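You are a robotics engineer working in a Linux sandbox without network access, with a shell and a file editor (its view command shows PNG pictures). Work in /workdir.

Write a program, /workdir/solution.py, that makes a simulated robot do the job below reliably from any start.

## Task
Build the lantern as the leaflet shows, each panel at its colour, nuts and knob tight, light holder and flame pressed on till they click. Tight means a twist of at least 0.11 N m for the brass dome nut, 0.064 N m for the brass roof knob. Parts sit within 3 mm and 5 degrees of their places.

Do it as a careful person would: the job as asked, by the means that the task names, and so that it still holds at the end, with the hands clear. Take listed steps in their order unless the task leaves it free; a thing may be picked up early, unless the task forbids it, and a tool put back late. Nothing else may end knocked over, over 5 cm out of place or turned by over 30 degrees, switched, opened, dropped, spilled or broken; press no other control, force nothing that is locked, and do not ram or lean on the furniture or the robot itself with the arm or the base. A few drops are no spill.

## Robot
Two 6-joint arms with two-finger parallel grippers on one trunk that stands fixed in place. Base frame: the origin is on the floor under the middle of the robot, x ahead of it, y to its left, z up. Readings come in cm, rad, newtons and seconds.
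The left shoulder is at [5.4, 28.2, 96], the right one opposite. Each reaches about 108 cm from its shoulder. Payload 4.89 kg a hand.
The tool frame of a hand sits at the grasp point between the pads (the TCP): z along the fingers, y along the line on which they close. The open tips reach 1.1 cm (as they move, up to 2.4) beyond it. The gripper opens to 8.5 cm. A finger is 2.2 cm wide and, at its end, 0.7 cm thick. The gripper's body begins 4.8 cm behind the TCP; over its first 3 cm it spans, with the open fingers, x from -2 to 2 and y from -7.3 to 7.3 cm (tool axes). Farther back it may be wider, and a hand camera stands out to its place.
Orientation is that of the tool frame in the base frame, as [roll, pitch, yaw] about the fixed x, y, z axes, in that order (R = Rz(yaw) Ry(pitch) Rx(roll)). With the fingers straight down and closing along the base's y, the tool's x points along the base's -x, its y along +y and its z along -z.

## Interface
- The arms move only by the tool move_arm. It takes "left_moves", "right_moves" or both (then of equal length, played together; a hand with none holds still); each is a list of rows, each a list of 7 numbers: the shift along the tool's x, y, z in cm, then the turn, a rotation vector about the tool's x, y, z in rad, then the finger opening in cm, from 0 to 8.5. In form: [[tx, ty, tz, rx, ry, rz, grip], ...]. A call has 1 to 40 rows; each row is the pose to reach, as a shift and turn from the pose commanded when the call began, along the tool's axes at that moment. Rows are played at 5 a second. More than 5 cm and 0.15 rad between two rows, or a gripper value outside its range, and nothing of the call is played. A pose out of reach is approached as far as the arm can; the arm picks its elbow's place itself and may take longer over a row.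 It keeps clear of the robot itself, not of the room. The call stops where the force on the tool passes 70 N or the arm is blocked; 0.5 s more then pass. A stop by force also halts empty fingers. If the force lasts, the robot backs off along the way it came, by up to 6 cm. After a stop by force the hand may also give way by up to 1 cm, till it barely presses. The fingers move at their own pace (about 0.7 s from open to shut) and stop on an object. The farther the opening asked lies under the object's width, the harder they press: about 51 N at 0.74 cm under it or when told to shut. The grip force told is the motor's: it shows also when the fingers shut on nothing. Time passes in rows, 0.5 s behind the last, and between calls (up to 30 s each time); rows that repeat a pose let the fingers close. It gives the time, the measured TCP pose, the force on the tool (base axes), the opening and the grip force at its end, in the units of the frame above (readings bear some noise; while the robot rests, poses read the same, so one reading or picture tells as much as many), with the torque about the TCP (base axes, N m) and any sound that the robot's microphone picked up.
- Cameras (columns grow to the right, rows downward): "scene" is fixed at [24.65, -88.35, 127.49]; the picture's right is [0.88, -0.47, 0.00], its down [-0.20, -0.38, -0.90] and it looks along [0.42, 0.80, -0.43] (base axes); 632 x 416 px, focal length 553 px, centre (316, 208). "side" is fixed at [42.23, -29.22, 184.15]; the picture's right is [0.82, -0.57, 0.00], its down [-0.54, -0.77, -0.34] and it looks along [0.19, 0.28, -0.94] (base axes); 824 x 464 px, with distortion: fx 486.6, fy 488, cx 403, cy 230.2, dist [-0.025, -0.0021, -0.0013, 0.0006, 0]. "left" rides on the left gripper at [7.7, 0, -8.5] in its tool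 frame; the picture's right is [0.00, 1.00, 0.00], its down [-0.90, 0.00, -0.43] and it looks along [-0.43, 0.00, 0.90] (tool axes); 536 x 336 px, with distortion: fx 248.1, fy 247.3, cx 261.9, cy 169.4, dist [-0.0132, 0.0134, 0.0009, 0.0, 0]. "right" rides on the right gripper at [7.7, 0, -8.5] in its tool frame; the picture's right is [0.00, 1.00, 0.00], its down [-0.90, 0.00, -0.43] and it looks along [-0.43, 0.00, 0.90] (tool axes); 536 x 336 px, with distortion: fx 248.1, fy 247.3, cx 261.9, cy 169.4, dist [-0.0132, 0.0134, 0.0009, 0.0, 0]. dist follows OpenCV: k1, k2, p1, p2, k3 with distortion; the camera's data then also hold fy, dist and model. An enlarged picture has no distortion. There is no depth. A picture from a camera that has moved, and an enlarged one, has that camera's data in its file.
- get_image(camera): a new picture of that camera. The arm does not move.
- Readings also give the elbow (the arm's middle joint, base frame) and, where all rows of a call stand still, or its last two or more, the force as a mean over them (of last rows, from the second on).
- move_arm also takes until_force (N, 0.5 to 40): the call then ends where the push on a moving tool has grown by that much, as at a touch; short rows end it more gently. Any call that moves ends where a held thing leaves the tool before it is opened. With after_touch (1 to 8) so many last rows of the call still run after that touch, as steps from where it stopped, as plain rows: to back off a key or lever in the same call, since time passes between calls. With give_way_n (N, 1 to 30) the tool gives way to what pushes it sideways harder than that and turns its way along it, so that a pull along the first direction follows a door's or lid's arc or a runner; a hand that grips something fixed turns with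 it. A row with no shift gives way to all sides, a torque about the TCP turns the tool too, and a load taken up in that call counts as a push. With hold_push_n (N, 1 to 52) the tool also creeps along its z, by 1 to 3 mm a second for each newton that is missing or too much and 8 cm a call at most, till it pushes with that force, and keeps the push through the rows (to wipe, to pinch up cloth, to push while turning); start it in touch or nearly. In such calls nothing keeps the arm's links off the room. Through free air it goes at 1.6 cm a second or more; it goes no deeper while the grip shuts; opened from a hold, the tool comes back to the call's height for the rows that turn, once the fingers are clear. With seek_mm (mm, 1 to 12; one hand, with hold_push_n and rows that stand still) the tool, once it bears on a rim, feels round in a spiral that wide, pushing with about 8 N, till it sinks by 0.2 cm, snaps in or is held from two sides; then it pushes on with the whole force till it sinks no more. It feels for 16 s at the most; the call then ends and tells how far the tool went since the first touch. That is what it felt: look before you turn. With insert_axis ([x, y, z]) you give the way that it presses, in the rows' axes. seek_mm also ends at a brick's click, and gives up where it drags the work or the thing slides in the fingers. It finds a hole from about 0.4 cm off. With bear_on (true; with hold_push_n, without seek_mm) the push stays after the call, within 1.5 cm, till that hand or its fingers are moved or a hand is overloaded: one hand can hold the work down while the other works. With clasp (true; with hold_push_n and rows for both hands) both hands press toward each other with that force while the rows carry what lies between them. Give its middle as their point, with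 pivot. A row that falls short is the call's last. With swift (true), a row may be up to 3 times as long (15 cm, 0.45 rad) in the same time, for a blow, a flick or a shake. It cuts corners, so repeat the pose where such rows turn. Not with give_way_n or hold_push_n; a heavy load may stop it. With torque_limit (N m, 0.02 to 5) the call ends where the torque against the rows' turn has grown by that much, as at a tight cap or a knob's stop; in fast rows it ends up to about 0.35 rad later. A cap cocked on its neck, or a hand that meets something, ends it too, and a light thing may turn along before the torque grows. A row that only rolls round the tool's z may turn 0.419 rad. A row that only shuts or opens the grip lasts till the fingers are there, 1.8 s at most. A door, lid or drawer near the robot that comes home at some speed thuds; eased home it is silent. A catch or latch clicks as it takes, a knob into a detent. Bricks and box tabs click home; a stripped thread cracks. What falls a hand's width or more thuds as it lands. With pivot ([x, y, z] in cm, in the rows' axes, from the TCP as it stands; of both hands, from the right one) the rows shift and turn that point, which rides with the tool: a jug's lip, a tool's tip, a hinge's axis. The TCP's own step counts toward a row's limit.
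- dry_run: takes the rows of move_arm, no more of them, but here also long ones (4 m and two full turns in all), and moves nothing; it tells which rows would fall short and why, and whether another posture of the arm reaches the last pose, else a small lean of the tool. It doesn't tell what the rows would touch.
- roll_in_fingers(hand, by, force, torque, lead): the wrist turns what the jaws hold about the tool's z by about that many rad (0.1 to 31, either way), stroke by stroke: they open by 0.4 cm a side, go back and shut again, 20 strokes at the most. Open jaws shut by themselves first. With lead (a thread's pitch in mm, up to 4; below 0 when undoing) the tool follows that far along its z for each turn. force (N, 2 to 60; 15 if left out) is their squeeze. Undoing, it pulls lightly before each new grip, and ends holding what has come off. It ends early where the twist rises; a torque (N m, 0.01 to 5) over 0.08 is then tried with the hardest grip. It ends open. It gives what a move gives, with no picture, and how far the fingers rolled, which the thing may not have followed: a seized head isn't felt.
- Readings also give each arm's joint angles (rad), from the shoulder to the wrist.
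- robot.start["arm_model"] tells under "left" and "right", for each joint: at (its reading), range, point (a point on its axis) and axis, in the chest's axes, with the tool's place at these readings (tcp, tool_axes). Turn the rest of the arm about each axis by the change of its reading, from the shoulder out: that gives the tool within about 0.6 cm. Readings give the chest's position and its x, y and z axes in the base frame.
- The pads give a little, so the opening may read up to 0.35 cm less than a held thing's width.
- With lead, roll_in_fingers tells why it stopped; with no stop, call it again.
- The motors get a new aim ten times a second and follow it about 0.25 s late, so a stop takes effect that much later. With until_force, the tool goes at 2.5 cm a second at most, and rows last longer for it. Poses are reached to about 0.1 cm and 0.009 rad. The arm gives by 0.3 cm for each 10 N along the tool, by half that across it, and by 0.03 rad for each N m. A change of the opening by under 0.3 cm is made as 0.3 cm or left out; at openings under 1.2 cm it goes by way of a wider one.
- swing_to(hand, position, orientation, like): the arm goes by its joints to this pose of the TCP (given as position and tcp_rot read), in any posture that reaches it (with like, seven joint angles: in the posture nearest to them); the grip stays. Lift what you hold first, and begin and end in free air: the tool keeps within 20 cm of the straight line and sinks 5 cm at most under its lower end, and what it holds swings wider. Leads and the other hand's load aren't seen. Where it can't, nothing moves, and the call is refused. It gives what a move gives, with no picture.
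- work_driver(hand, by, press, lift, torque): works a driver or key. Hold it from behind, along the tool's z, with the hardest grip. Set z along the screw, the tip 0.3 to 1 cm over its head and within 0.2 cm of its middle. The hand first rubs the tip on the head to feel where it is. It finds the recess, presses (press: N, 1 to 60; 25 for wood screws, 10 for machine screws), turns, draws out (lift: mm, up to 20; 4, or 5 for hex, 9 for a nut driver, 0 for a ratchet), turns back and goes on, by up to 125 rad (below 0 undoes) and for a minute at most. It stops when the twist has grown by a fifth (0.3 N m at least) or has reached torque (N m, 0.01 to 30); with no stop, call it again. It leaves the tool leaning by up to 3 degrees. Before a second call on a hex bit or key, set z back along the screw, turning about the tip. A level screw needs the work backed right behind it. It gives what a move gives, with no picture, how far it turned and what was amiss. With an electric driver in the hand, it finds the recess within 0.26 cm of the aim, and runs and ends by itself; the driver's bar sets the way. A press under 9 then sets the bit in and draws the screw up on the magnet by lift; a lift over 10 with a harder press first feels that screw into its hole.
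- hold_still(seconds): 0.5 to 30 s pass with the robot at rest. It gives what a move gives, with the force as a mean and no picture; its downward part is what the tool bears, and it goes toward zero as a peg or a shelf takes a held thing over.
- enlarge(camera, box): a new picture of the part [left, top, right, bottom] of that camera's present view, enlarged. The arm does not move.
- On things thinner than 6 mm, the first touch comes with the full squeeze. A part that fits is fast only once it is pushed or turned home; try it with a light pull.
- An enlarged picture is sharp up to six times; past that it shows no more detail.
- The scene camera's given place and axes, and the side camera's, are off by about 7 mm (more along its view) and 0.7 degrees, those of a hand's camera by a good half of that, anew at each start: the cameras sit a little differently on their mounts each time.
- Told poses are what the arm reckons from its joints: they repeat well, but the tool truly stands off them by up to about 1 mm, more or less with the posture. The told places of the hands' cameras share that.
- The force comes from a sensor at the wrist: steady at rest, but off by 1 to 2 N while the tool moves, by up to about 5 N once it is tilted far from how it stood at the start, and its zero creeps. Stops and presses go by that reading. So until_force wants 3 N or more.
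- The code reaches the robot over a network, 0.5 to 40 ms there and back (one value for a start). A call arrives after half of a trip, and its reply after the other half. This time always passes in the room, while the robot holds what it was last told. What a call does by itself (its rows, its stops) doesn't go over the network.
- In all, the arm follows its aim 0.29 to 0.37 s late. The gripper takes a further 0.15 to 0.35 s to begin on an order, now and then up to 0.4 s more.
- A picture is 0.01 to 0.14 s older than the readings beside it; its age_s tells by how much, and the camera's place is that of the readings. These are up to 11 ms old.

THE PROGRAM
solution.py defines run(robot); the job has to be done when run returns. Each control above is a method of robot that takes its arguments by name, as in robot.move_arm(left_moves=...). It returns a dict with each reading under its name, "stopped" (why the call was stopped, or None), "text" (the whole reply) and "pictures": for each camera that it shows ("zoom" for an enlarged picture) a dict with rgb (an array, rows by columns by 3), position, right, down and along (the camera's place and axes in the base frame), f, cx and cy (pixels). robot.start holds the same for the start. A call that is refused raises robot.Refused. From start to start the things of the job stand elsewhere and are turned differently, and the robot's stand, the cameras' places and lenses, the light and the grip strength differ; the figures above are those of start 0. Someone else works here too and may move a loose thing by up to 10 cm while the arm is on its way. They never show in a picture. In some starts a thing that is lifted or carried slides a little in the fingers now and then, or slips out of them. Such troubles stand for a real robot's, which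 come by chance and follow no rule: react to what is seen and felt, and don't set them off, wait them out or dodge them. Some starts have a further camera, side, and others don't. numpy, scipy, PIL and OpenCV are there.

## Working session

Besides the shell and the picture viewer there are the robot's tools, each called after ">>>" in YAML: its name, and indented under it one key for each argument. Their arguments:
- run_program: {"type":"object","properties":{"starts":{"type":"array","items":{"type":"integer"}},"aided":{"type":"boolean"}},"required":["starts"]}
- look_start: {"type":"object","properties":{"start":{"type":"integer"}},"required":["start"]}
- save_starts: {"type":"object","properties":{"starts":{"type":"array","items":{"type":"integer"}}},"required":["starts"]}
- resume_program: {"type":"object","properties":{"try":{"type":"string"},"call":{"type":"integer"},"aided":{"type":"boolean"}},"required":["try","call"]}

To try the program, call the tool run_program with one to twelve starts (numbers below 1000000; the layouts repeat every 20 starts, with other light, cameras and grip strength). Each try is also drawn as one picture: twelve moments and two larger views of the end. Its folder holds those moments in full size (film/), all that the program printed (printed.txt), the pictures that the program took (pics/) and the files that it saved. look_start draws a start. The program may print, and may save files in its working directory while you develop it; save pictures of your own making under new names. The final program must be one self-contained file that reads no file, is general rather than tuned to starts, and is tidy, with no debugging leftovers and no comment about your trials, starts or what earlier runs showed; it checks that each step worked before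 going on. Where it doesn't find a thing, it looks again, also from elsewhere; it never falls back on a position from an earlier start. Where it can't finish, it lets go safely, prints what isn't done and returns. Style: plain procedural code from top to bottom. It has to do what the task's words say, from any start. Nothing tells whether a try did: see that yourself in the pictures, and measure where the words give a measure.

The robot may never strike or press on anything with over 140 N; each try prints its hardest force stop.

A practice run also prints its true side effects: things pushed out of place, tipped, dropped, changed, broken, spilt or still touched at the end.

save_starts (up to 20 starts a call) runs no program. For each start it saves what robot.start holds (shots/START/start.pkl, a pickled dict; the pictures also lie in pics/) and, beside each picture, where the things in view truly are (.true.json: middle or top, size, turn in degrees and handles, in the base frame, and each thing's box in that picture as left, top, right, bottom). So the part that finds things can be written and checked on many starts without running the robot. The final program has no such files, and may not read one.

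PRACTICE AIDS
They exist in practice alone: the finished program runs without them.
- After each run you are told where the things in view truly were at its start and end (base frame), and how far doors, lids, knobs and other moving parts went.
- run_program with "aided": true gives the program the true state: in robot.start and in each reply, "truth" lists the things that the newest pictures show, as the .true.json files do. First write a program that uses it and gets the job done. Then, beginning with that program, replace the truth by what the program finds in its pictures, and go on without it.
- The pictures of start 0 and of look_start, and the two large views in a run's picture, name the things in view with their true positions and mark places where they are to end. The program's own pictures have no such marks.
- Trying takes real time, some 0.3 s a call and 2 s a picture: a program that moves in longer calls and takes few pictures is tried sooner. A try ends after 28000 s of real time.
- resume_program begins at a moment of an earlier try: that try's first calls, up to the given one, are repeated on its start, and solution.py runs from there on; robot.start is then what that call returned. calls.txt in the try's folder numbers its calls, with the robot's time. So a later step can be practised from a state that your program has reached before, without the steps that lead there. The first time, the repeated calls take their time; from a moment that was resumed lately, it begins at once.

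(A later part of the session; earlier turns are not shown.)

```bash
cd /workdir && cat src/parts.py src/detect.py
```

```text
# ---------------------------------------------------------------- the parts
# A model is a list of (surface, convex pieces, pieces that hide them); z runs up from the part's foot.

TABLE, TRAY = 74.0, 74.6                                    # about where things stand
GROUND = (TABLE + TRAY) / 2
BASE_FLOOR, ROD_TOP, POST_HEIGHT, PANEL_HEIGHT, STRIP_HEIGHT = 1.8, 15.7, 12.0, 11.9, 0.9
POST_TOP = BASE_FLOOR + POST_HEIGHT
FRAME_TOP = POST_TOP + 1.0
ROOF_FOOT = FRAME_TOP - 0.74
CORNERS = [vec(5, 5, 0), vec(5, -5, 0), vec(-5, 5, 0), vec(-5, -5, 0)]
SIDES = {'blue': 0.0, 'pink': QUARTER, 'yellow': np.pi, 'green': -QUARTER}      # where each colour's tab faces
RODS = [lathe([(0.3, BASE_FLOOR), (0.3, ROD_TOP)], c, 8) for c in CORNERS]


def turned(piece, a):
    return piece @ rz(a).T


RIM = [turned(box((6.2, 7.0), 7.0, (0.4, 2.25)), a) for a in SIDES.values()]


def standing(turns=1, span=2 * np.pi):
    return [frame(R=rz(a)) for a in np.arange(turns) * span / turns]


def part_models():
    tab = np.r_[box((6.22, 7.03), 2.0, (2.25, 2.25)), box((7.03, 7.03), 2.0, (1.5, 1.5))]
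    top = (POST_HEIGHT, POST_HEIGHT)
    notches = [box((0.5, 1.3), 0.3, top), box(0.3, (-1.3, -0.5), top)]
    models = {
        'base': [('wood', [box(7, 7, (0.4, 2.22))], RODS)] + [(c, [turned(tab, a)], RODS) for c, a in SIDES.items()],
        'holder': [('brass', [lathe([(2.26, 1.3)])], []), ('hole', [lathe([(0.47, 0.3)], sides=16)], [])],
        'light': [('white', [lathe([(1.9, 0), (1.9, 2.3), (1.82, 2.38)])], [])],
        'flame': [('orange', [lathe([(0.62, 0), (0.62, 0.85), (0.65, 1.25), (0.4, 2.0), (0.05, 2.6)], sides=16)], [])],
        'rod': [('steel', [lathe([(0.26, -1.2), (0.26, -0.06), (0.205, 0)], sides=24)], [lathe([(0.4, -1.5), (0.4, -1.0)], sides=8)])],
        'post': [('wood', [box(1.1, 1.1, (0, POST_HEIGHT))], notches),
                 ('hole', [lathe([(0.32, POST_HEIGHT)], sides=16), box((0.59, 1.1), 0.21, top),
                           box(0.21, (-1.1, -0.59), top)], [box((1, 1.3), 0.4, top), box(0.4, (-1.3, -1), top)])],
        'top': [('wood', [box(7, 7, (0, 1))], [])],
        'frame': [('wood', [turned(box((3.19, 7), (-7, 3.19), (0, 1)), a) for a in SIDES.values()], []),
                  ('hole', [lathe([(0.35, 1)], c, 16) for c in CORNERS], [])],
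        'nut': [('brass', [lathe([(0.876, 0), (0.876, 1.15), (0.75, 1.52), (0.4, 1.72), (0.05, 1.8)], sides=24)], [])],
        'roof': [('black', [np.r_[box(3.69, 3.69, (0.74, 0.98)), box(1.18, 1.18, (2.75, 2.75))],
                            box(1.18, 1.18, (2.75, 3.96))], [])],
        'knob': [('brass', [lathe([(0.76, 0), (0.76, 1.06)], sides=24),
                            lathe([(0.7, 1.15), (1.1, 1.5), (1.1, 2.4), (0.9, 2.7), (0.55, 2.85)], sides=24)], [])]}
    models.update({colour: [(colour, [box(0.15, 4.3, (STRIP_HEIGHT, PANEL_HEIGHT))], [])] for colour in SIDES})
    return models


MODELS = part_models()
UNSEEN = {'holder': [lathe([(2.25, 0), (2.25, 1.38)])], 'roof': [box(3.1, 3.1, (0, 0.74)), lathe([(0.28, 3.96), (0.28, 4.85)], sides=8)],
          'light': [lathe([(0.25, 2.38), (0.25, 3.05)], sides=8)],
          **dict.fromkeys(SIDES, [box(0.15, 4.3, (0, STRIP_HEIGHT))])}      # pieces whose outline is of no use


def pieces_of(kind):
    return [piece for _, pieces, _ in MODELS[kind] for piece in pieces] + UNSEEN.get(kind, [])


def corners_of(kind):
    return np.concatenate(pieces_of(kind))


def middle(kind, T):
    points = corners_of(kind)
    return apply(T, (points.min(0) + points.max(0)) / 2)


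def size_of(kind):
    return norm(np.ptp(corners_of(kind), axis=0)) / 2


def lowest(kind, T):
    return apply(T, corners_of(kind))[:, 2].min()


def turned_over(kind, T):
    """The pose, end for end, in which a post or panel shows the same outline as at T."""
    z = MODELS[kind][0][1][0][:, 2]
    return T @ frame((z.min() + z.max()) * UP, np.diag([1.0, -1.0, -1.0]))


def lying(kind, tilts=(0.0,), turns=16, span=2 * np.pi, spin=0.0):
    """Poses of a part on its side, its head raised by each of the tilts."""
    tipped = [rot([0, QUARTER - tilt, 0]) @ rot([spin, 0, 0]) for tilt in tilts]
    return [T @ frame(-(corners_of(kind) @ R.T)[:, 2].min() * UP, R) for R in tipped for T in standing(turns, span)]


# How parts are laid out, how else they may lie after a fall, and how they may lean on something.
STANDING = {'base': standing(36), 'top': standing(12, QUARTER), 'frame': standing(12, QUARTER), 'post': standing(6, QUARTER),
            'roof': standing(9, QUARTER), **{kind: standing() for kind in ('holder', 'light', 'flame', 'nut', 'knob')},
            **{colour: [frame(R=rz(QUARTER)) @ T for T in standing(24, np.pi)] for colour in SIDES}}
LYING = {'flame': lying('flame', [-0.1]), 'nut': lying('nut', turns=12), 'knob': lying('knob', [0.19])}
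FALLEN = {'light': lying('light', (0, -1.22), 12), 'post': lying('post', [0], 20, np.pi), 'roof': lying('roof', [-0.75], 24),
          **{colour: lying(colour, [0], 20, np.pi) for colour in SIDES}}
PROPPED = {'post': lying('post', (0.25, 0.5, 0.8, 1.1, 1.35), 32),
           **{colour: [T for spin in (0, QUARTER) for T in lying(colour, (0.3, 0.6, 0.9, 1.25), 30, spin=spin)] for colour in SIDES}}
GRAIN = {'base': 0.35, 'top': 0.3, 'frame': 0.25, 'roof': 0.3, 'holder': 0.2, 'light': 0.2, 'post': 0.2, 'nut': 0.12,
         'knob': 0.12, 'flame': 0.12, **dict.fromkeys(SIDES, 0.3)}      # the detail at which each part is searched for


# ---------------------------------------------------------------- finding parts in a picture

def paint(shape, polygons):
    mask = np.zeros(shape, np.uint8)
    for uv in polygons:
        cv2.fillConvexPoly(mask, np.round(uv[hull(uv)] * 8).astype(np.int32), 1, shift=3)
    return mask


def seen(view, points):
    """Pixels of these points, and which of them are in the picture and not behind a finger."""
    if 'open' not in view:
        view['open'] = 1 - paint(view['rgb'].shape[:2], [to_pixels(view, piece) for piece in view['fingers']])
        view['open'][[0, -1]] = view['open'][:, [0, -1]] = 0
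    uv = project(view, points)
    return uv, sample(view['open'], np.clip(uv, -9, 9999))


def ground(centre, half, grain, z):
    """A level grid of points; columns run along x and rows along y."""
    n = int(half / grain)
    x, y = np.meshgrid(*[c + grain * np.arange(-n, n + 1) for c in centre[:2]])
    return np.dstack([x, y, np.full_like(x, z)])


def table_grey(views):
    """The tints of the bare table, which is the lighter of the common greys in front of the robot."""
    values = []
    for view in views:
        uv, valid = seen(view, ground((72, view['told'][1, 3]), 16, 0.5, TABLE))
        values.append(sample(tints(view), uv)[valid > 0])
    values = np.concatenate(values)
    tint = np.zeros(2)
    for spread in (0.2, 0.1, 0.06):
        greys = values[np.linalg.norm(values[:, 1:] - tint, axis=1) < spread]
        tint = np.median(greys[:, 1:], 0)
    return np.float32([np.percentile(greys[:, 0], 75), *tint])


def silhouette_scores(view, kind, poses, half):
    """How well the part's silhouette in each of these poses suits the view, for shifts of up to half."""
    grain, lens, centre = GRAIN[kind], eye(view)[:3, 3], middle(kind, poses[0])
    z, n = centre[2], int(half / grain)
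    nothing = np.zeros((len(poses), 2 * n + 1, 2 * n + 1), np.float32)

    def flat(piece, T):
        ray = apply(T, piece) - lens
        return (lens[:2] + ray[:, :2] * (z - lens[2]) / np.minimum(ray[:, 2:], -1.0) - centre[:2]) / grain

    extent = np.concatenate([flat(corners_of(kind), T) for T in poses])
    if np.abs(extent).max() > 150:
        return nothing
    low = np.floor(extent.min(0)) - 6
    width, height = (np.ceil(extent.max(0)) + 7 - low).astype(int)
    x, y = np.meshgrid(centre[0] + grain * (low[0] + np.arange(-n, width + n)), centre[1] + grain * (low[1] + np.arange(-n, height + n)))
    uv, valid = seen(view, np.dstack([x, y, np.full_like(x, z)]))
    valid = valid.astype(np.float32)
    layers = []
    for surface, pieces, _ in MODELS[kind]:
        if surface != 'hole':
            value, suits = (sample(image, uv) for image in likeness(view, surface))
            layers.append((pieces, [valid, valid * value, valid * value ** 2, valid * suits]))
    if layers[0][1][3].sum() * grain ** 2 < 0.15 * size_of(kind) ** 2:
        return nothing

    def means(planes, mask):
        count, *sums = (cv2.matchTemplate(plane, mask.astype(np.float32), cv2.TM_CCORR) for plane in planes)
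        return count / max(mask.sum(), 1), *(total / np.maximum(count, 1) for total in sums)

    def score(T, pieces, planes):
        body = paint((height, width), [flat(piece, T) - low for piece in pieces])
        ring = cv2.dilate(body, cv2.getStructuringElement(cv2.MORPH_ELLIPSE, (9, 9))) - body
        (in_view, a, a2, suits), (ring_in_view, b, b2) = means(planes, body), means(planes[:3], ring)
        scatter = np.sqrt(np.maximum(2 * (a2 + b2) - (a + b) ** 2, 0) + 0.3 ** 2)
        return (a - b) / scatter * ramp(suits, 0.1, 0.7) * ramp(np.minimum(in_view, ring_in_view), 0.3, 0.85)

    return np.array([np.mean([score(T, *layer) for layer in layers], 0) for T in poses], np.float32)


def match(views, kind, rests, p, half):
    """Tries the part in each of these rests, with its middle within half of over p. Returns the best (score, pose) pairs."""
    poses = [frame(p - middle(kind, T) * (1, 1, 0)) @ T for T in rests]
    scores = np.mean([silhouette_scores(view, kind, poses, half) for view in views], 0)
    best, which, n = scores.max(0), scores.argmax(0), len(scores[0]) // 2
    peaks = np.argwhere((best == cv2.dilate(best, np.ones((7, 7), np.uint8))) & (best > 0.25))
    found = [(float(best[i, j]), frame(GRAIN[kind] * vec(j - n, i - n, 0)) @ poses[which[i, j]]) for i, j in peaks]
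    return sorted(found, key=lambda f: -f[0])


def detect(view, kind, rests, centre, radius):
    """Where, within radius of centre and on its level, the view seems to show this part; the likeliest first."""
    cell = 8.0 if GRAIN[kind] < 0.25 else 12.0
    cells = ground(centre, radius + cell / 2, cell, centre[2])
    found = [f for c in cells[seen(view, cells)[1] > 0] for f in match([view], kind, rests, c, cell / 2 + 0.5)]
    kept = []
    for score, T in sorted(found, key=lambda f: -f[0]):
        if all(norm(middle(kind, T) - middle(kind, other)) > 10 * GRAIN[kind] for _, other in kept):
            kept.append((score, T))
    return kept


def measure(kind, guess, views, spread, reaches=(0.4, 0.25, 0.15, 0.08, 0.05)):
    """Refines a part's pose; spread gives the expected shifts and turns about its middle. Returns (share, pose)."""
    pivot = frame(middle(kind, guess))
    rest = inv(pivot) @ guess
    model = [(surface, pieces, covers + S['built'] * (kind == 'base')) for surface, pieces, covers in MODELS[kind]]
    x, share = fit(model, lambda x, view: inv(eye(view)) @ shifted(pivot, x) @ rest, spread, views, reaches)
    return share, shifted(pivot, x) @ rest


def by_notches(T, views):
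    """A post's pose, turned by quarters so that its grooves are where its top shows notches."""
    patch, notch = box(0.1, 0.08, (POST_HEIGHT, POST_HEIGHT)), np.zeros(4)
    for view in views:
        spots = np.array([turned(patch + (1.05 if k % 2 else 0.85, 0, 0), k * QUARTER / 2) for k in range(8)])
        shade = sample(tints(view), project(view, apply(T, spots))).mean(1)
        notch += np.minimum(0.5, np.linalg.norm(shade[::2] - np.median(shade[1::2], 0), axis=1))
    return T @ frame(R=rz(QUARTER * np.argmax(notch + np.roll(notch, 1))))


def by_strip(colour, T, views):
    """A fallen panel's pose, turned end for end if need be, so that its black strip is at the foot."""
    def evidence(P):
        shades = []
        for view in views:
            facing = unit(eye(view)[:3, 3] - P[:3, 3]) @ P[:3, 0]
            uv, valid = seen(view, apply(P, [[(np.copysign(0.15, facing), y, STRIP_HEIGHT / 2) for y in np.arange(-3.5, 4)]]))
            shades += list(sample(tints(view) - S['grey', view['camera']], uv)[(valid > 0) & (abs(facing) > 0.15), 0])
        return 0.15 * P[2, 2] - (np.median(shades) if shades else -0.6)

    return max(T, turned_over(colour, T), key=evidence)


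def agreement(kind, T, views):
    """How well the part's silhouette at T is filled with its colour, and free of it around."""
    return float(np.mean([max(0.0, silhouette_scores(view, kind, [T], GRAIN[kind] * 1.1).max()) for view in views]))


def room(view, centre, half, own=None):
    """A function that gives, for points near centre, the distance to anything in the view that is not bare top."""
    grain = half / 80
    grid = ground(centre, half, grain, centre[2])
    uv, valid = seen(view, grid)
    light, u, v = cv2.split(sample(tints(view) - S['grey', view['camera']], uv))
    taken = (np.hypot(u, v) > 0.17) | (light > 0.3) | (valid == 0)
    if own is not None:
        mine = paint(view['open'].shape, [project(view, apply(own[1], piece)) for piece in pieces_of(own[0])])
        taken &= cv2.dilate(sample(mine, uv), np.ones((5, 5), np.uint8)) == 0
    taken = cv2.morphologyEx(taken.astype(np.uint8), cv2.MORPH_OPEN, np.ones((2, 2), np.uint8))
    taken |= paint(taken.shape, [(piece - grid[0, 0])[:, :2] / grain for piece in S['things'].values()])      # some are too grey to show
    distance = cv2.distanceTransform(1 - taken, cv2.DIST_L2, 5) - cv2.distanceTransform(taken, cv2.DIST_L2, 5)
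    return lambda points: grain * sample(distance, (points[None, :, :2] - grid[0, 0, :2]) / grain)[0]
```

```bash
cd /workdir && sed -n 303,382p src/handle.py; cat dev/wrap.py dev/m3.py; cat dev/ed.py
```

```text
# A panel by its faces: the lean of the fingers in its plane, and how far aside and how high their tips are.
FACE_GRIPS = [(0, 0, 7.9), (0, 1.8, 9.0), (0, 0, 9.8), (1.05, 2.0, 5.5), (0.9, 2.0, 5.5), (1.2, 2.0, 5.5), (QUARTER, 2.0, 5.0),
              (2.1, 2.0, 4.5), (2.6, 1.5, 3.6), (np.pi, 0, 4.0), (np.pi, 0, 2.2), (0.6, 1.5, 8.0)]
MOST_LEAN = 1.05                        # beyond this the hand's body would touch the table
PANEL_WIDTH = 8.6                       # a little more than the jaws open by themselves


def tips_at(p, yaw, lean, width):
    """The tool pose that puts the middle of the fingertips at p."""
    return down(p, yaw, lean) @ frame((0, 0, -tip_reach(width)))


def face_grips():
    """Costs and tool poses, in a panel's frame, of the grips on its faces."""
    return [(0.08 * n, tips_at((0, -side * y, z), camera * side * QUARTER, camera * lean, 0.3))
            for n, (lean, y, z) in enumerate(FACE_GRIPS) for side in ((1, -1) if y else (1,)) for camera in (1, -1)]


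def edge_grips(kind, T):
    """Costs and tool poses that put one fingertip on the top beside a flat panel, and the other just over it."""
    floor, grips = TABLE if lowest(kind, T) < TABLE + 3 else lowest(kind, T), []
    for side in (1, -1):
        near, far = (apply(T, (0, side * y, PANEL_HEIGHT / 2)) for y in (PANEL_WIDTH / 2, -PANEL_WIDTH / 2))
        across, tilt = level(bearing(far - near)), np.arcsin(min(0.6, (far[2] + 0.65 - floor) / 8.5))
        tip = vec(*near[:2], floor) - 0.5 * across
        R = rot(tilt * np.cross(across, UP))
        centre = tip + R @ (4.25 * across)
        grips += [(2 * tilt + 0.3 * abs(near[2] - floor), frame(centre, R) @ tips_at((0, 0, 0), bearing(across) + a, 0, 8.5)) for a in (QUARTER, -QUARTER)]
    return grips


def side_grips(kind, T):
    """Ways to grip a part on its side: leaning over its head to stand it up, or else just to move it."""
    (width, along, slack), tilt, yaw = SIDE_GRIPS[kind], np.arccos(T[2, 2]), bearing(-T[:3, 2])
    P = frame(R=rz(yaw + np.pi) @ rot([0, tilt, 0]))
    P = frame(middle(kind, T) - middle(kind, P)) @ P
    best, p = np.clip(tilt - MOST_LEAN - slack, 0, 0.6), apply(P, along * UP)
    p[2] = max(lowest(kind, P) + 0.12, p[2] - 1.8)
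    skews = (0, 0.15, -0.15) + (0.4, -0.4, 0.7, -0.7) * (kind in LOOK_ALIKES)
    return [(2 * abs(skew) + 0.2 * abs(lean - best) + 1.2 * (tilt - lean > MOST_LEAN + slack + 0.01 or camera < 0 and kind != 'post'), P,
             tips_at(p + 1.1 * abs(np.sin(lean)) * UP, yaw + skew + np.pi * (camera < 0), camera * lean, width), width)
            for lean in {best, 0.0, 0.7, -0.6} for skew in skews for camera in (1, -1)]


def ways_to_grip(kind, T):
    """The ways to close the fingers on a part at rest: (cost, the part's pose, the tool's pose, the width gripped)."""
    if kind in SIDES:
        by_faces = [(cost, T, T @ G, 0.3) for cost, G in face_grips()] if abs(T[2, 0]) < 0.92 else []
        return by_faces + [(cost + 2, T, G, PANEL_WIDTH) for cost, G in edge_grips(kind, T) if abs(T[2, 0]) > 0.85]
    if T[2, 2] < 0.85 and kind in SIDE_GRIPS:
        return side_grips(kind, T) + (side_grips(kind, turned_over(kind, T)) if kind == 'post' and T[2, 2] < 0.15 else [])
    width, height = GRIPS[kind]
    if kind == 'frame':
        return [(0.0, T, T @ tips_at(5.1 * level(a) + height * UP, a + b, 0, width), width) for a in SIDES.values() for b in (QUARTER, -QUARTER)]
    yaws = SIDES.values() if kind in ('post', 'roof') else np.arange(24) * np.pi / 12
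    return [(abs(lean), T, T @ tips_at((height + 0.9 * abs(lean)) * UP, a, lean, width), width) for a in yaws for lean in (0, 0.4, -0.4, 0.75, -0.75)]


def is_ready(hand, H, goals):
    """Whether a part that sits in this hand at H can be brought straight to one of the goals."""
    return hand == 'right' and H[2, 2] < -0.95 and any(reachable(hand, T @ inv(H)) for T in goals)


def detour(hand, kind, H, width, goals):
    """The cost of the handling that is still needed with a part that sits in this hand at H."""
    if is_ready(hand, H, goals):
        return 0.1 * min(abs(posture(hand, T @ inv(H))[2]) for T in goals)
    if kind in SIDES:
        giving = apply(inv(H), filled(hand_boxes(width)))
        return 1.5 if hand == 'left' and all(hand_gap(G, 2.4, giving) > 0.3 for _, G in face_grips()[:2]) else 3.5
    return 1.5 + 0.3 * (hand == 'left')


def way_out(G):
    """The direction from which the fingers come: from above, unless they close aslant."""
    return UP if abs(G[2, 1]) < 0.05 else -G[:3, 2]


def choose_grip(kind, T, views, goals):
    """The grip that leaves most room and least work. Returns the hand, the part's pose, the tool's, the width and the opening."""


# ==== dev instrumentation
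import pickle, traceback, time, re, base64, zlib
import sys
LAST=[]; LOG=[]; CALLS=[0]; KEEP=[]
np.set_printoptions(suppress=True,linewidth=220,precision=2)
def L(*a): LOG.append('%4d %6.1f '%(CALLS[0],S.get('now',{}).get('time',0))+' '.join(str(x) for x in a))
class TimeUp(BaseException): pass
CAP=[4200]
class Spy:
    def __init__(s,r): s.r=r; s.start=r.start; s.Refused=r.Refused; s.truth={}
    def __getattr__(s,n):
        f=getattr(s.r,n)
        def g(**k):
            if S['now']['time']>CAP[0]: raise TimeUp()
            CALLS[0]+=1; rep=f(**k)
            if 'truth' in rep: s.last=rep['truth']
            if n not in('enlarge',):
                opt={a:b for a,b in k.items() if not a.endswith('_moves')}
                h='left' if 'left_moves' in k or k.get('hand')=='left' else 'right'
                if 'time' in rep: S['now']=rep
                extra=[l for l in rep['text'].split('\n') if not re.match(r'(left|right)(_| joints allow)|time|chest|camera|picture',l) and l.strip()]
                if opt or extra or rep.get('stopped'):
                    L('  ',n[:4],h[0],opt,np.array(rep.get(h+'_position',0)),'F',np.array(rep.get(h+'_force',0)).round(1),'w',rep.get(h+'_gripper_width'),'|',re.sub(r' \(\w+ hand\): the force on the tool changed.*?tool got',' TOUCH',' '.join(extra))[:400])
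            return rep
        return g
def _overlay(view,model,T):
    im=np.ascontiguousarray(view['rgb'].clip(0,255).astype('u1'))
    hands=[apply(inv(T),c) for c in view.get('fingers',[])]
    for name,pieces,covers in model:
        P,N=outline(view,pieces,covers+hands,T,7)
        for u in to_pixels(view,apply(T,P)): cv2.circle(im,(int(round(u[0]*16)),int(round(u[1]*16))),12,(0,255,255),-1,cv2.LINE_AA,4)
    return im
_fit=fit; NF=[0]
def fit(model,place,spread,views,*a,**k):
    x,share=_fit(model,place,spread,views,*a,**k); NF[0]+=1
    kind=next((n for n,m in MODELS.items() if m[0][1] is model[0][1]),'x')
    LAST[:]=['#%d %s n%d sh %.2f'%(NF[0],kind,len(views),share)]
    if sys._getframe(1).f_code.co_name=='refit': return x,share
    if sys._getframe(1).f_code.co_name not in('measure',): L('  fit',LAST[0],np.round(x,2).tolist())
    cv2.imwrite('f%03d_%s.jpg'%(NF[0],kind),np.hstack([_overlay(v,model,place(x,v))[:330] for v in views[-3:]])[:,:,::-1])
    return x,share
def _pose(T): return '%s yaw %.1f tilt %.1f'%(T[:3,3],np.degrees(bearing(T[:3,0])),np.degrees(np.arccos(np.clip(T[2,2],-1,1))))
def _near(kind,T):
    l=[t for t in getattr(S['robot'],'last',[]) if isinstance(t,dict) and {'light':'tea light'}.get(kind,kind) in t['name']] if 'last' in S['robot'].__dict__ else []
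    if not l: return ''
    m=middle(kind,T); t=min(l,key=lambda t:norm(vec(*t['centre'])-m))
    return 'TRUE %s z%s y%s t%s'%(t['centre'][:2],t['foot_top_z'][0],t['yaw'],t.get('tilt',''))
_measure=measure
def measure(kind,*a,**k):
    share,T=_measure(kind,*a,**k); L('  meas',LAST[0],_pose(T),_near(kind,T)); return share,T
_agree=agreement
def agreement(*a):
    r=_agree(*a); LOG[-1]+=' ag %.2f'%r; return r
_detect=detect
def detect(view,kind,*a,**k):
    r=_detect(view,kind,*a,**k)
    if r and sys._getframe(2).f_code.co_name!='survey': L('  detect',kind,'z%.1f'%a[1][2],' '.join('%.2f(%.0f,%.0f)%s'%(s,*middle(kind,T)[:2],'t%d'%np.degrees(np.arccos(np.clip(T[2,2],-1,1))) if T[2,2]<.99 else '') for s,T in r[:5]))
    return r
def _traced(n):
    f=globals()[n]
    def g(*a,**k):
        L(n,*[x for x in a if isinstance(x,(str,int))])
        try: r=f(*a,**k)
        except Trouble as e: L('!!',n,e); raise
        if isinstance(r,np.ndarray) and r.shape==(4,4): L('  ->',n,_pose(r))
        elif isinstance(r,(bool,np.bool_,float)): L('  ->',n,round(float(r),2))
        return r
    globals()[n]=g
for _n in list(globals()):
    if _n.startswith('put_') or _n in('calibrate','take','set_down','square_posts','press','free_place','find_lantern','hand_over','draw_near','hover','enter','seat','screw_on','locate','is_there','seems_unmoved','back_off','get_bearings','straddle','bring'): _traced(_n)
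_check=check_hold
def check_hold(hand,*a):
    kind,H=S['held',hand]; n=NF[0]; keep={}
    global look
    l0=look
    def l1(*a,**k): keep['v']=l0(*a,**k); return keep['v']
    look=l1
    try: return _check(hand,*a)
    except Trouble as e: L('!! check_hold',e); raise
    finally:
        look=l0
        if S['held',hand] and 'v' in keep:
            N=S['held',hand][1]; v=keep['v']; T=inv(eye(v))@v['tool']@N
            sh=_fit(MODELS[kind],lambda x,view:T,[1e-4],[v],(.05,))[1]
            L('  hold #%d'%NF[0],hand[0],kind,'fits',NF[0]-n,'sh %.2f'%sh,'d',apply(N@inv(H),(0,0,1.2))-(0,0,1.2),'rot',rotvec((N@inv(H))[:3,:3]))
            cv2.imwrite('f%03d_hold.jpg'%NF[0],_overlay(v,MODELS[kind],T)[:,:,::-1])
_choose=choose_grip
def choose_grip(kind,*a):
    r=_choose(kind,*a); G=r[2]; L('  grip',r[0],G[:3,3],'z',G[:3,2],'x',G[:3,0],'w',r[3],r[4]); return r
_meeting=meeting
def meeting(*a):
    r=_meeting(*a); G=r[0]@r[1]; L('  meeting',G[:3,3],'takes',G[:3,2],'gives',(r[0]@inv(S['held',a[0]][1]))[:3,2],'tips',apply(r[1],(0,0,2.36)),'views',len(r[2])); return r
_examine=examine
def examine(kind,*a):
    r=_examine(kind,*a); L('  examined',kind,'q %.2f'%r[0],_pose(r[1])); return r
_play=play; RES=[]
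def play(hand,poses,**o):
    a=S['aim',hand]; r=_play(hand,poses,**o); n=tcp(hand)
    RES.append('%4d %s n%-2d move %s err mm %s rot mrad %s F %s w %.2f %.0fN %s'%(CALLS[0],hand[0],len(poses),poses[-1][:3,3]-a[:3,3],10*(n[:3,3]-poses[-1][:3,3]),(1000*rotvec(n[:3,:3]@poses[-1][:3,:3].T)).round(),force(hand).round(1),opening(hand),S['now'][hand+'_gripper_force'],o or ''))
    return r
import random
INJECT={'p':{},'due':{},'rnd':random.Random(0),'n':{}}
_close=close_on
def close_on(hand,kind,*a):
    _close(hand,kind,*a); r=INJECT['rnd']; k='panel' if kind in SIDES else kind
    INJECT['due'][hand]=None
    if r.random()<INJECT['p'].get(k,0) and S['attempt']==0:
        INJECT['due'][hand]=r.uniform(.8,3.) if r.random()<.3 else r.uniform(3,75); L('  will drop',kind,'after %.0f'%INJECT['due'][hand])
_move=Spy.__getattr__
def _getattr(s,n):
    g=_move(s,n)
    if n!='move_arm': return g
    def m(**k):
        h='left' if 'left_moves' in k else 'right'; rows=k[h+'_moves']; due=INJECT['due'].get(h)
        if due is None or not S['held',h] or rows[-1][6]>opening(h)+.2: return g(**k)
        way=np.cumsum(np.linalg.norm(np.diff(np.r_[np.zeros((1,3)),np.array(rows)[:,:3]],axis=0),axis=1))
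        if way[-1]<due or S['width',h]>8 or sys._getframe(2).f_code.co_name=='x':
            INJECT['due'][h]=max(.1,due-way[-1]); return g(**k)
        i=int(np.argmax(way>=due)); INJECT['due'][h]=None
        rep=g(**{**k,h+'_moves':rows[:i+1]})
        if rep['stopped']: return rep
        g(**{h+'_moves':[[0.]*6+[float(min(8.5,opening(h)+1.0))]]*5}); rep=dict(g(**{h+'_moves':[[0.]*6+[rows[-1][6]]]*3}))
        L('  !! INJECTED drop of',S['held',h][0],'at',np.array(rep[h+'_position'])); rep['stopped']='(%s hand): the held thing left the tool'%h; return rep
    return m
Spy.__getattr__=_getattr
def checkpoint(name):
    L('CHECKPOINT',name)
    pickle.dump({k:v for k,v in S.items() if k not in('robot','now')}|{'calls':CALLS[0]},open('ck_%s.pkl'%name,'wb'))
def restore(robot,blob):
    S.clear(); S.update(pickle.loads(zlib.decompress(base64.b64decode(blob)))); CALLS[0]=S.pop('calls'); S['robot']=robot; S['now']=robot.start
def run(robot):
    t0=time.time()
    try: main(Spy(robot))
    except TimeUp: L('!! TIME UP'); print('TIME UP')
    except Exception as e:
        L(traceback.format_exc()); print('FAILED',traceback.format_exc()[-200:])
    print('calls',CALLS[0],'cpu %.0f'%time.process_time(),'real %.0f'%(time.time()-t0))
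    open('res.txt','w').write('\n'.join(RES)+'\n')
    open('log.txt','w').write('\n'.join(LOG)+'\n')

NAMES='prep holder near light flame post0 post1 post2 post3 green pink yellow blue square frame nut0 nut1 nut2 nut3 roof knob'.split()
def job(first,last='knob'):
    for name,(_,step,*a) in list(zip(NAMES,JOB))[NAMES.index(first):NAMES.index(last)+1]:
        try: persist(globals()[step.__name__],*a)
        except Trouble as e:
            print('GAVE UP',name,e); L('GAVE UP',name,e)
            if name not in('flame','light','nut0','nut1','nut2','nut3','green','pink','yellow','blue','square'): break
            try: persist(stand_clear)
            except Trouble: break
        checkpoint(name)
    persist(stand_clear)
def main(robot):
    begin(robot)
    job('prep')
def sub(f,a,b,n=1):
    p='/workdir/'+(f if '/' in f else 'src/%s.py'%f); s=open(p).read()
    assert s.count(a)>=1,('missing',f,a[:70])
    assert n==0 or s.count(a)==n,('count',s.count(a),a[:70])
    open(p,'w').write(s.replace(a,b))
def redo(f,start,end,b):
    p='/workdir/'+(f if '/' in f else 'src/%s.py'%f); s=open(p).read()
    i=s.index(start); j=s.index(end,i+1) if end else len(s)
    open(p,'w').write(s[:i]+b+s[j:])
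```

```bash
cd /workdir && cat src/vision.py; cat smoke.py; cat dev/lib.py
```

```text
# ---------------------------------------------------------------- pictures and outline fitting

def as_view(camera, picture):
    axes = np.array([picture['right'], picture['down'], picture['along']], float).T
    told = frame(picture['position'], Rotation.from_matrix(axes).as_matrix())
    return {'camera': camera, 'told': told, 'f': picture['f'], 'centre': vec(picture['cx'], picture['cy']) - 0.5,
            'rgb': np.asarray(picture['rgb'], np.float32)}


def look(hand, target=None, radius=None, past_load=True):
    """A picture from a hand's camera: all of its view, or enlarged to show this radius round the target."""
    lens = S['lens', hand]
    height, width = lens['rgb'].shape[:2]
    window = [0, 0, width, height]
    if target is not None:
        q = apply(inv(tcp(hand) @ S['mount', hand] @ S['fix', hand]), target)
        half = np.clip(radius * lens['f'] / max(q[2], 1.0), height / 12, height / 2) * vec(width / height, 1)
        middle = np.clip(to_pixels(lens, q), half, (width, height) - half)
        window = [int(round(c)) for c in (*(middle - half), *(middle + half))]
    view = as_view(hand, S['robot'].enlarge(camera=hand, box=window)['pictures']['zoom'])
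    view['tool'] = view['told'] @ inv(S['mount', hand])
    hiding = finger_shapes(opening(hand))
    if past_load and S['held', hand]:
        kind, H = S['held', hand]
        hiding += [apply(H, piece) for piece in pieces_of(kind)]
    view['fingers'] = [apply(inv(eye(view)) @ view['tool'], piece) for piece in hiding]
    return view


def eye(view):
    """True pose of the camera that took this view."""
    return view['told'] @ S['fix', view['camera']]


def to_pixels(view, q):
    return q[..., :2] / np.maximum(q[..., 2:], 0.5) * view['f'] + view['centre']


def project(view, p):
    return to_pixels(view, apply(inv(eye(view)), p))


def on_level(view, uv, z):
    """Where the rays through these pixels meet the level plane at height z."""
    E = eye(view)
    xy = (np.asarray(uv, float) - view['centre']) / view['f']
    ray = np.concatenate([xy, np.ones_like(xy[..., :1])], -1) @ E[:3, :3].T
    return E[:3, 3] + ray * ((z - E[2, 3]) / np.minimum(ray[..., 2:], -1e-3))


HUES = {'wood': (44, 14, 0.11), 'orange': (65, 5, 0.3), 'brass': (75, 11, 0.22), 'yellow': (76, 12, 0.15),
        'green': (115, 28, 0.1), 'pink': (-5, 18, 0.1), 'blue': (-155, 35, 0.08)}     # hue, its spread, least strength


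def ramp(x, low, high):
    return np.clip((x - low) / (high - low), 0, 1)


def tints(view):
    """Log brightness and two log colour ratios of each pixel."""
    r, g, b = cv2.split(np.log(cv2.GaussianBlur(view['rgb'], (0, 0), 0.8) + 10))
    return cv2.merge([(r + g + b) / 3, r - g, g - b])


def likeness(view, surface):
    """Two pictures: one in which this kind of surface is higher than its surroundings, and where the colour suits it."""
    if surface not in view:
        light, u, v = cv2.split(tints(view) - S['grey', view['camera']])
        colour = np.hypot(u, v)
        if surface in ('white', 'black'):
            view[surface] = light * (1.2 if surface == 'white' else -2.0), ramp(colour, 0.3, 0.15)
        else:
            hue, width, faint = HUES[surface]
            off = np.abs(wrap(np.degrees(np.arctan2(v, u)) - hue, 360))
            bright = ramp(light + (2 * u + v) / 3, -0.4, -0.05) if surface == 'orange' else 1.0
            suits = ramp(colour, faint, 2 * faint) * ramp(off, width + min(width, 7), width) * bright
            view[surface] = suits, suits
    return view[surface]


def channel(view, surface):
    """A picture in which the edges of this kind of surface show as steps."""
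    if 'edges' not in view:
        r, g, b = cv2.split(cv2.GaussianBlur(view['rgb'], (0, 0), 0.8))
        light = 0.5 * np.log((r + g + b) / 3 + 12)
        warm, gold = (r - b) / (r + b + 16), (g - b) / (g + b + 16)
        view['edges'] = {'black': -light, 'hole': -light, 'wood': warm, 'brass': gold, 'orange': gold,
                         'any': cv2.merge([light, warm, gold])}
    return view['edges'].get(surface, view['edges']['any'])


def sample(image, uv):
    uv = np.asarray(uv, np.float32)
    return cv2.remap(image, uv[..., 0], uv[..., 1], cv2.INTER_LINEAR, borderMode=cv2.BORDER_REPLICATE)


def hull(uv):
    return cv2.convexHull(uv.astype(np.float32), returnPoints=False)[:, 0]


def inside(polygon, uv, margin):
    edge = np.roll(polygon, -1, 0) - polygon
    normal = np.c_[edge[:, 1], -edge[:, 0]] / (np.linalg.norm(edge, axis=1)[:, None] + 1e-9)
    return (uv @ normal.T - (polygon * normal).sum(1)).max(1) < margin


def outline(view, pieces, covers, T, spacing=4.0):
    """Points, in the part's frame, along the visible outline of convex pieces, with their outward picture normals."""
    def polygon(vertices):
        uv = to_pixels(view, apply(T, vertices))
        order = hull(uv)
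        return vertices[order], uv[order], apply(T, vertices[order])[:, 2]

    shapes = [polygon(p) for p in pieces]
    masks = [polygon(p)[1] for p in covers]
    height, width = view['rgb'].shape[:2]
    points, normals = [np.zeros((0, 3))], [np.zeros((0, 2))]
    for i, (P, uv, depth) in enumerate(shapes):
        edge = np.roll(uv, -1, 0) - uv
        length = np.linalg.norm(edge, axis=1) + 1e-9
        end = np.cumsum(length)
        s = np.arange(spacing / 2, end[-1], max(spacing, end[-1] / 300))
        k = np.searchsorted(end, s)
        t = (1 - (end[k] - s) / length[k])[:, None]
        j = (k + 1) % len(P)
        at = uv[k] + t * edge[k]
        t = t * depth[k, None] / (t * depth[k, None] + (1 - t) * depth[j, None])
        keep = (at > 4).all(1) & (at < (width - 5, height - 5)).all(1)
        for other in masks + [shape[1] for n, shape in enumerate(shapes) if n != i]:
            keep &= ~inside(other, at, 2.0)
        points.append((P[k] + t * (P[j] - P[k]))[keep])
        normals.append((np.c_[edge[k, 1], -edge[k, 0]] / length[k, None])[keep])
    return np.concatenate(points), np.concatenate(normals)


def edge_profiles(view, name, uv, normals, reach):
    """Strength of the step from inside to outside, at each offset along each normal."""
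    stride = max(1.0, reach / 14)
    t = np.arange(-np.ceil(reach / stride) - 2, np.ceil(reach / stride) + 3) * stride
    line = uv[:, None] + normals[:, None] * t[None, :, None]
    side = 1.3 * normals[:, None, ::-1] * (1, -1)
    value = sum(sample(channel(view, name), line + k * side) for k in (-1, 0, 1)) / 3
    step = (value[:, :-4] + 2 * value[:, 1:-3] - 2 * value[:, 3:-1] - value[:, 4:]) / 3
    return t[2:-2], np.linalg.norm(step, axis=2) if step.ndim == 3 else step


def edge_offsets(view, name, uv, normals, reach):
    t, step = edge_profiles(view, name, uv, normals, reach)
    k = np.argmax((np.maximum(step, 0) ** 0.7 * np.exp(-(t / reach) ** 2))[:, 1:-1], 1) + 1
    rows = np.arange(len(k))
    for _ in range(2):
        k = np.clip(k + np.argmax([step[rows, k + d] for d in (-1, 0, 1)], 0) - 1, 1, len(t) - 2)
    a, b, c = (step[rows, k + d] for d in (-1, 0, 1))
    peak = (b >= a) & (b >= c)
    return t[k] + np.clip((a - c) / (2 * np.minimum(a - 2 * b + c, -1e-6)), -0.5, 0.5) * (t[1] - t[0]), b * peak


def fit(model, place, spread, views, reaches=(0.4, 0.25, 0.15, 0.08, 0.05), x=None):
    """Fits parameters x, so that the model at place(x, view), in camera axes, lies on the edges in the views.

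    spread is how far each parameter is expected from zero. Returns x and the share of the outline that lies on an edge.
    """
    spread = np.asarray(spread, float)
    x = np.zeros(len(spread)) if x is None else np.array(x, float)
    share = 0.0
    for reach in reaches:
        J, miss, weight, tolerance = [], [], [], []
        for view in views:
            T = place(x, view)
            nudged = [place(x + 1e-4 * e, view) for e in np.eye(len(x))]
            hands = [apply(inv(T), cover) for cover in view.get('fingers', [])]
            for name, pieces, covers in model:
                P, N = outline(view, pieces, covers + hands, T)
                if len(P) < 3:
                    continue
                q = apply(T, P)
                uv = to_pixels(view, q)
                scale = view['f'] / np.median(q[:, 2])
                offset, strength = edge_offsets(view, name, uv, N, max(3.0, reach * scale))
                J.append(np.stack([((to_pixels(view, apply(M, P)) - uv) * N).sum(1) / 1e-4 for M in nudged], 1) / scale)
                miss.append(offset / scale)
                weight.append(np.clip((strength - 0.02) / 0.08, 0, 1))
                tolerance.append(np.full(len(P), max(0.025, 1.2 / scale)))
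        if not J:
            return x, 0.0
        J, miss, weight, tolerance = map(np.concatenate, (J, miss, weight, tolerance))
        dx = np.zeros(len(x))
        for width in np.geomspace(reach, reach / 5, 6):
            w = weight / (1 + ((miss - J @ dx) / np.maximum(width, tolerance / 2)) ** 2) ** 2 / (2 * tolerance) ** 2
            dx = np.linalg.solve(J.T @ (J * w[:, None]) + np.diag(spread ** -2.0), J.T @ (w * miss) - x / spread ** 2)
        x = x + dx
        share = float(np.mean((np.abs(miss - J @ dx) < tolerance) * np.minimum(1, 3 * weight)))
    return x, share
"""runs solution.py on a mock robot to catch plain programming errors; smoke.py [trouble rate] [seeds]"""
import sys,os,pickle,random,inspect,numpy as np,io,contextlib
from scipy.spatial.transform import Rotation
rate=float(sys.argv[1]) if len(sys.argv)>1 else 0; seeds=int(sys.argv[2]) if len(sys.argv)>2 else 1
src=open('/workdir/solution.py').read(); os.makedirs('/tmp/smoke',exist_ok=True); os.chdir('/tmp/smoke')
hit=set()
def tracer(fr,ev,arg):
    if fr.f_code.co_filename!='solution.py' or fr.f_code.co_name in FAST: return None
    def loc(fr,ev,arg):
        hit.add(fr.f_lineno); return loc
    return loc
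FAST={'vec','norm','unit','wrap','rot','rotvec','rz','frame','inv','apply','bearing','level','posture','<genexpr>','<lambda>','reachable','hand_gap','hand_boxes','filled','box','lowest','clearance','<listcomp>','down','middle','corners_of','pieces_of','tips_at','tip_reach','sample','raised','shifted'}
def callers(): 
    f=sys._getframe(); out=[]
    while f: out.append(f); f=f.f_back
    return out
for seed in range(seeds):
    rnd=random.Random(seed); G={}; exec(compile(src,'solution.py','exec'),G); S=G['S']
    frame,apply,rz,vec=G['frame'],G['apply'],G['rz'],G['vec']
    start=pickle.load(open('/workdir/shots/0/start.pkl','rb')); B=vec(74+8*(seed%2),-12,74)
    start['truth']=[dict(name='lantern base',centre=[*B[:2],81.9],yaw=-90,tilt=0,foot_top_z=[74,89.7])]
    class Fake:
        class Refused(Exception): pass
        def __init__(s):
            s.start=start; s.T={h:frame(start[h+'_position'],Rotation.from_euler('xyz',start[h+'_tcp_rot']).as_matrix()) for h in('left','right')}
            s.w={'left':8.5,'right':8.5}; s.hold={'left':0,'right':0}; s.t=0
        def rep(s,stopped=None,text=''):
            s.t+=1; r={'time':s.t,'stopped':stopped,'text':text,'pictures':{}}
            for h,T in s.T.items():
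                r.update({h+'_position':list(T[:3,3]),h+'_tcp_rot':list(Rotation.from_matrix(T[:3,:3]).as_euler('xyz')),h+'_gripper_width':s.w[h],h+'_force':[0,0,0],h+'_gripper_force':0,h+'_wrist_torque':[0,0,0]})
            return r
        def move_arm(s,**k):
            stop=None; fs=callers(); names=[f.f_code.co_name for f in fs]
            for h in('left','right'):
                rows=k.get(h+'_moves')
                if not rows: continue
                assert 1<=len(rows)<=40 and all(type(x) is float for r in rows for x in r),rows
                prev=np.zeros(7)
                for r in np.array(rows):
                    assert np.linalg.norm(r[:3]-prev[:3])<=5 and (Rotation.from_rotvec(r[3:6]).inv()*Rotation.from_rotvec(prev[3:6])).magnitude()<=.1501 and 0<=r[6]<=8.5,(r,prev); prev=r
                r=np.array(rows[-1])
                if 'until_force' in k and 'lower' in names:
                    up=fs[names.index('lower')+1]; n=up.f_code.co_name
                    if n in('set_down','press') or n=='seat' and 'twist' in up.f_locals or rnd.random()<rate*3:
                        d=2.5 if n=='set_down' else .6; stop='touch'; r[:3]*=max(0,1-d/max(np.linalg.norm(r[:3]),d))
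                s.T[h]=s.T[h]@frame(r[:3],G['rot'](r[3:6]))
                if 'close_on' in names and fs[names.index('close_on')].f_locals['hand']==h: s.hold[h]=fs[names.index('close_on')].f_locals['width']
                if r[6]>min(8.4,s.hold[h]+.1): s.hold[h]=0
                if s.hold[h] and S['held',h] and rnd.random()<rate: s.hold[h]=0; stop='the held thing left the tool'
                s.w[h]=max(r[6],s.hold[h])
            return s.rep(stop,'heard: snap' if k.get('hold_push_n',0)>20 else '')
        def roll_in_fingers(s,**k):
            s.hold['right']=0; s.w['right']=2.6
            return s.rep(None if rnd.random()<.4 else 'the twist at the wrist rose to the torque asked for')
        def hold_still(s,**k): return s.rep()
        def enlarge(s,camera,box):
            assert 0<=box[0]<box[2]<=536 and 0<=box[1]<box[3]<=336,box
            r=s.rep(); E=s.T[camera]@S['mount',camera]
            r['pictures']['zoom']=dict(rgb=np.full((84,134,3),120,'u1'),position=E[:3,3],right=E[:3,0],down=E[:3,1],along=E[:3,2],f=62,cx=67,cy=42); return r
    def fit(model,place,spread,views,reaches=None,x=None):
        for v in views:
            T=place(np.zeros(len(spread)),v); G['outline'](v,model[0][1],model[0][2],T)
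        return np.zeros(len(spread)),(.9 if rnd.random()>rate else .1)
    AT={'base':(0,0),'holder':(-6,-16),'light':(-5,-25),'flame':(0,-32),'post':(-10,25),'frame':(7,-21),'roof':(7,-36),'nut':(-11,-21),'knob':(-6,-40),'green':(-12,41),'pink':(-5,41),'yellow':(2,41),'blue':(8,41)}
    def detect(view,kind,rests,centre,radius):
        if centre[2]>75: return []
        p=B+(*AT[kind],0 if kind=='base' else .6)
        if kind=='post' and rnd.random()<.4: p=p+(0,12,0)
        if S['last'] is not None and radius==13: p=vec(*centre[:2],74.3)
        if S['attempt'] and radius==13 and max(abs((p-B)[:2]))<14: p=B+(-10,rnd.choice((15,-17)),0)
        T=rests[12 if kind in G['SIDES'] else 0]
        if kind in('flame','knob') and S['last'] is None: T=G['LYING'][kind][rnd.randrange(16)]
        elif S['attempt'] and 'take_stock' not in [f.f_code.co_name for f in callers()]: T=rnd.choice(G['FALLEN'].get(kind,rests)[:20])
        if S['last'] is not None and radius==13 and G['lowest'](kind,S['last'])<75: T=frame(R=S['last'][:3,:3]); T=G['raised'](T,-G['lowest'](kind,T))
        want[0]=frame(p-G['middle'](kind,T)*(1,1,0))@T
        return [(.8,want[0])] if rnd.random()>rate else []
    want=[None]
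    def match(views,kind,rests,p,half):
        f=next((f for f in callers() if f.f_code.co_name=='examine'),None)
        return [(.8,f.f_locals['guess'])] if f else [(.8,want[0])]
    def agreement(kind,T,views):
        fs=callers(); want=next(f for f in fs if f.f_code.co_name=='examine').f_locals['kind']
        return .7*(kind==want)+rnd.random()*.1
    for n,f in dict(fit=fit,detect=detect,match=match,agreement=agreement).items():
        G[{'fit':'_fit','detect':'_detect','agreement':'_agree'}.get(n,n) if '_fit' in G else n]=f
    if '_fit' in G: G['cv2'].imwrite=lambda *a:0
    sys.settrace(tracer)
    try: G['run'](Fake())
    finally: sys.settrace(None)
    if '_fit' in G and 'Traceback' in open('log.txt').read(): print(open('log.txt').read()[-900:])
L=src.split('\n'); a=next(i for i,l in enumerate(L) if 'getting about' in l); b=next((i for i,l in enumerate(L) if 'dev instrumentation' in l),len(L))
import dis,types
lines=set()
def walk(c):
    if c.co_name not in FAST and c.co_name!='<module>': lines.update(l for _,_,l in c.co_lines() if l and l!=c.co_firstlineno)
    if c.co_name not in FAST:
        for k in c.co_consts:
            if isinstance(k,types.CodeType): walk(k)
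walk(compile(src,'solution.py','exec'))
for i in sorted(lines-hit):
    if a<i<=b and 'raise Trouble' not in L[i-1]: print('not run',i,L[i-1].strip()[:90])
import json,glob,os,pickle,sys
from scipy.optimize import least_squares
for _f in os.environ.get('PARTS','core motion vision parts detect').split():
    exec(open(f'/workdir/src/{_f}.py').read())
np.set_printoptions(suppress=True,linewidth=180,precision=3)
for c in ('left','right','scene','side'): S['fix',c]=np.eye(4); S['grey',c]=np.float32([4.9,-.04,.01])
exec(open('/workdir/dev/picmap.py').read())
def load(run,n,cam):
    f=picfile(run,n) if run>'006' else glob.glob(f'/workdir/runs/{run}*/pics/{n:03d}_*.png')[0]
    p=json.load(open(f[:-4]+'.json')); p['rgb']=cv2.imread(f)[:,:,::-1].copy()
    return as_view(cam,p)
def draw(view,model,T,up=1):
    im=np.ascontiguousarray(cv2.resize(view['rgb'],None,fx=up,fy=up,interpolation=cv2.INTER_CUBIC).clip(0,255).astype('u1'))
    hands=[apply(inv(T),c) for c in view.get('fingers',[])]
    for name,pieces,covers in model:
        P,N=outline(view,pieces,covers+hands,T)
        for u in (to_pixels(view,apply(T,P))+.5)*up-.5:
            cv2.circle(im,(int(round(u[0]*16)),int(round(u[1]*16))),10,(0,255,255),-1,cv2.LINE_AA,4)
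    return im
def sheet(ims,out='/tmp/a.png',cols=3):
    H=max(i.shape[0] for i in ims);W=max(i.shape[1] for i in ims)
    M=np.zeros((H*((len(ims)+cols-1)//cols),W*cols,3),'u1')
    for k,i in enumerate(ims): M[k//cols*H:k//cols*H+i.shape[0],k%cols*W:k%cols*W+i.shape[1]]=i
    cv2.imwrite(out,M[:,:,::-1])
def geofit(build,g0,views,place,gs,reaches=(.25,.15,.1,.06,.05)):
    """joint fit of geometry and pose: build(g)->model, place(g,view)->T"""
    g=np.array(g0,float); g0=g.copy()
    for reach in reaches:
        obs=[]
        for v in views:
            T=place(g,v)
            for k,(name,pieces,covers) in enumerate(build(g)):
                P,N=outline(v,pieces,covers,T)
                if len(P)<3: continue
                q=apply(T,P);uv=to_pixels(v,q);sc=v['f']/np.median(q[:,2])
                o,s=edge_offsets(v,name,uv,N,max(3,reach*sc)); m=s>0.04
                obs.append((v,k,(uv+N*o[:,None])[m],sc))
        def res(g):
            M=build(g); out=[]
            for v,k,e,sc in obs:
                T=place(g,v); d=[]
                for p in M[k][1]:
                    uv=to_pixels(v,apply(T,p)); pg=uv[hull(uv)]; ed=np.roll(pg,-1,0)-pg
                    n=np.c_[ed[:,1],-ed[:,0]]/(np.linalg.norm(ed,axis=1)[:,None]+1e-9)
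                    d.append((e@n.T-(pg*n).sum(1)).max(1))
                out.append(np.min(d,0)/sc/0.02)
            return np.concatenate(out+[(g-g0)/gs])
        r=least_squares(res,g,loss='cauchy',f_scale=max(.5,reach/.1),diff_step=None,max_nfev=15); g=r.x
    print('inl',np.mean(np.abs(r.fun)<1.25).round(2),'med',(np.median(np.abs(r.fun))*.2).round(3),'mm')
    return g
def views(run,s):
    V=pickle.load(open(glob.glob(f'/workdir/runs/{run}_start{s}/views.pkl')[0],'rb'))
    for k,l in V.items():
        if k!='truth':
            for v in l: v['rgb']=v['rgb'].astype('f4')
    if 'survey' in V: S['grey','right']=table_grey(V['survey']); S['grey','left']=table_grey(V['lsurvey'])
    return V
def true(V,n,k=None):
    l=[frame([*t['centre'][:2],t['foot_top_z'][0]],rz(np.radians(t['yaw']+90))) for t in V['truth'] if n in t['name']]
    return l if k is None else l[k]
def ck(run,name='prep'):
    S.update(pickle.load(open(f'/workdir/runs/{run}/ck_{name}.pkl','rb')))
def lv(run,n,cam='right',w=8.5):
    v=load(run,n,cam); v['tool']=v['told']@inv(S['mount',cam])
    v['fingers']=[apply(inv(eye(v))@v['tool'],p) for p in finger_shapes(w)]; return v
def crop(im,c,r,out=400):
    return cv2.warpAffine(im,np.array([[out/2/r,0,out/2-c[0]*out/2/r],[0,out/2/r,out/2-c[1]*out/2/r]]),(out,out),flags=cv2.INTER_CUBIC)
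```

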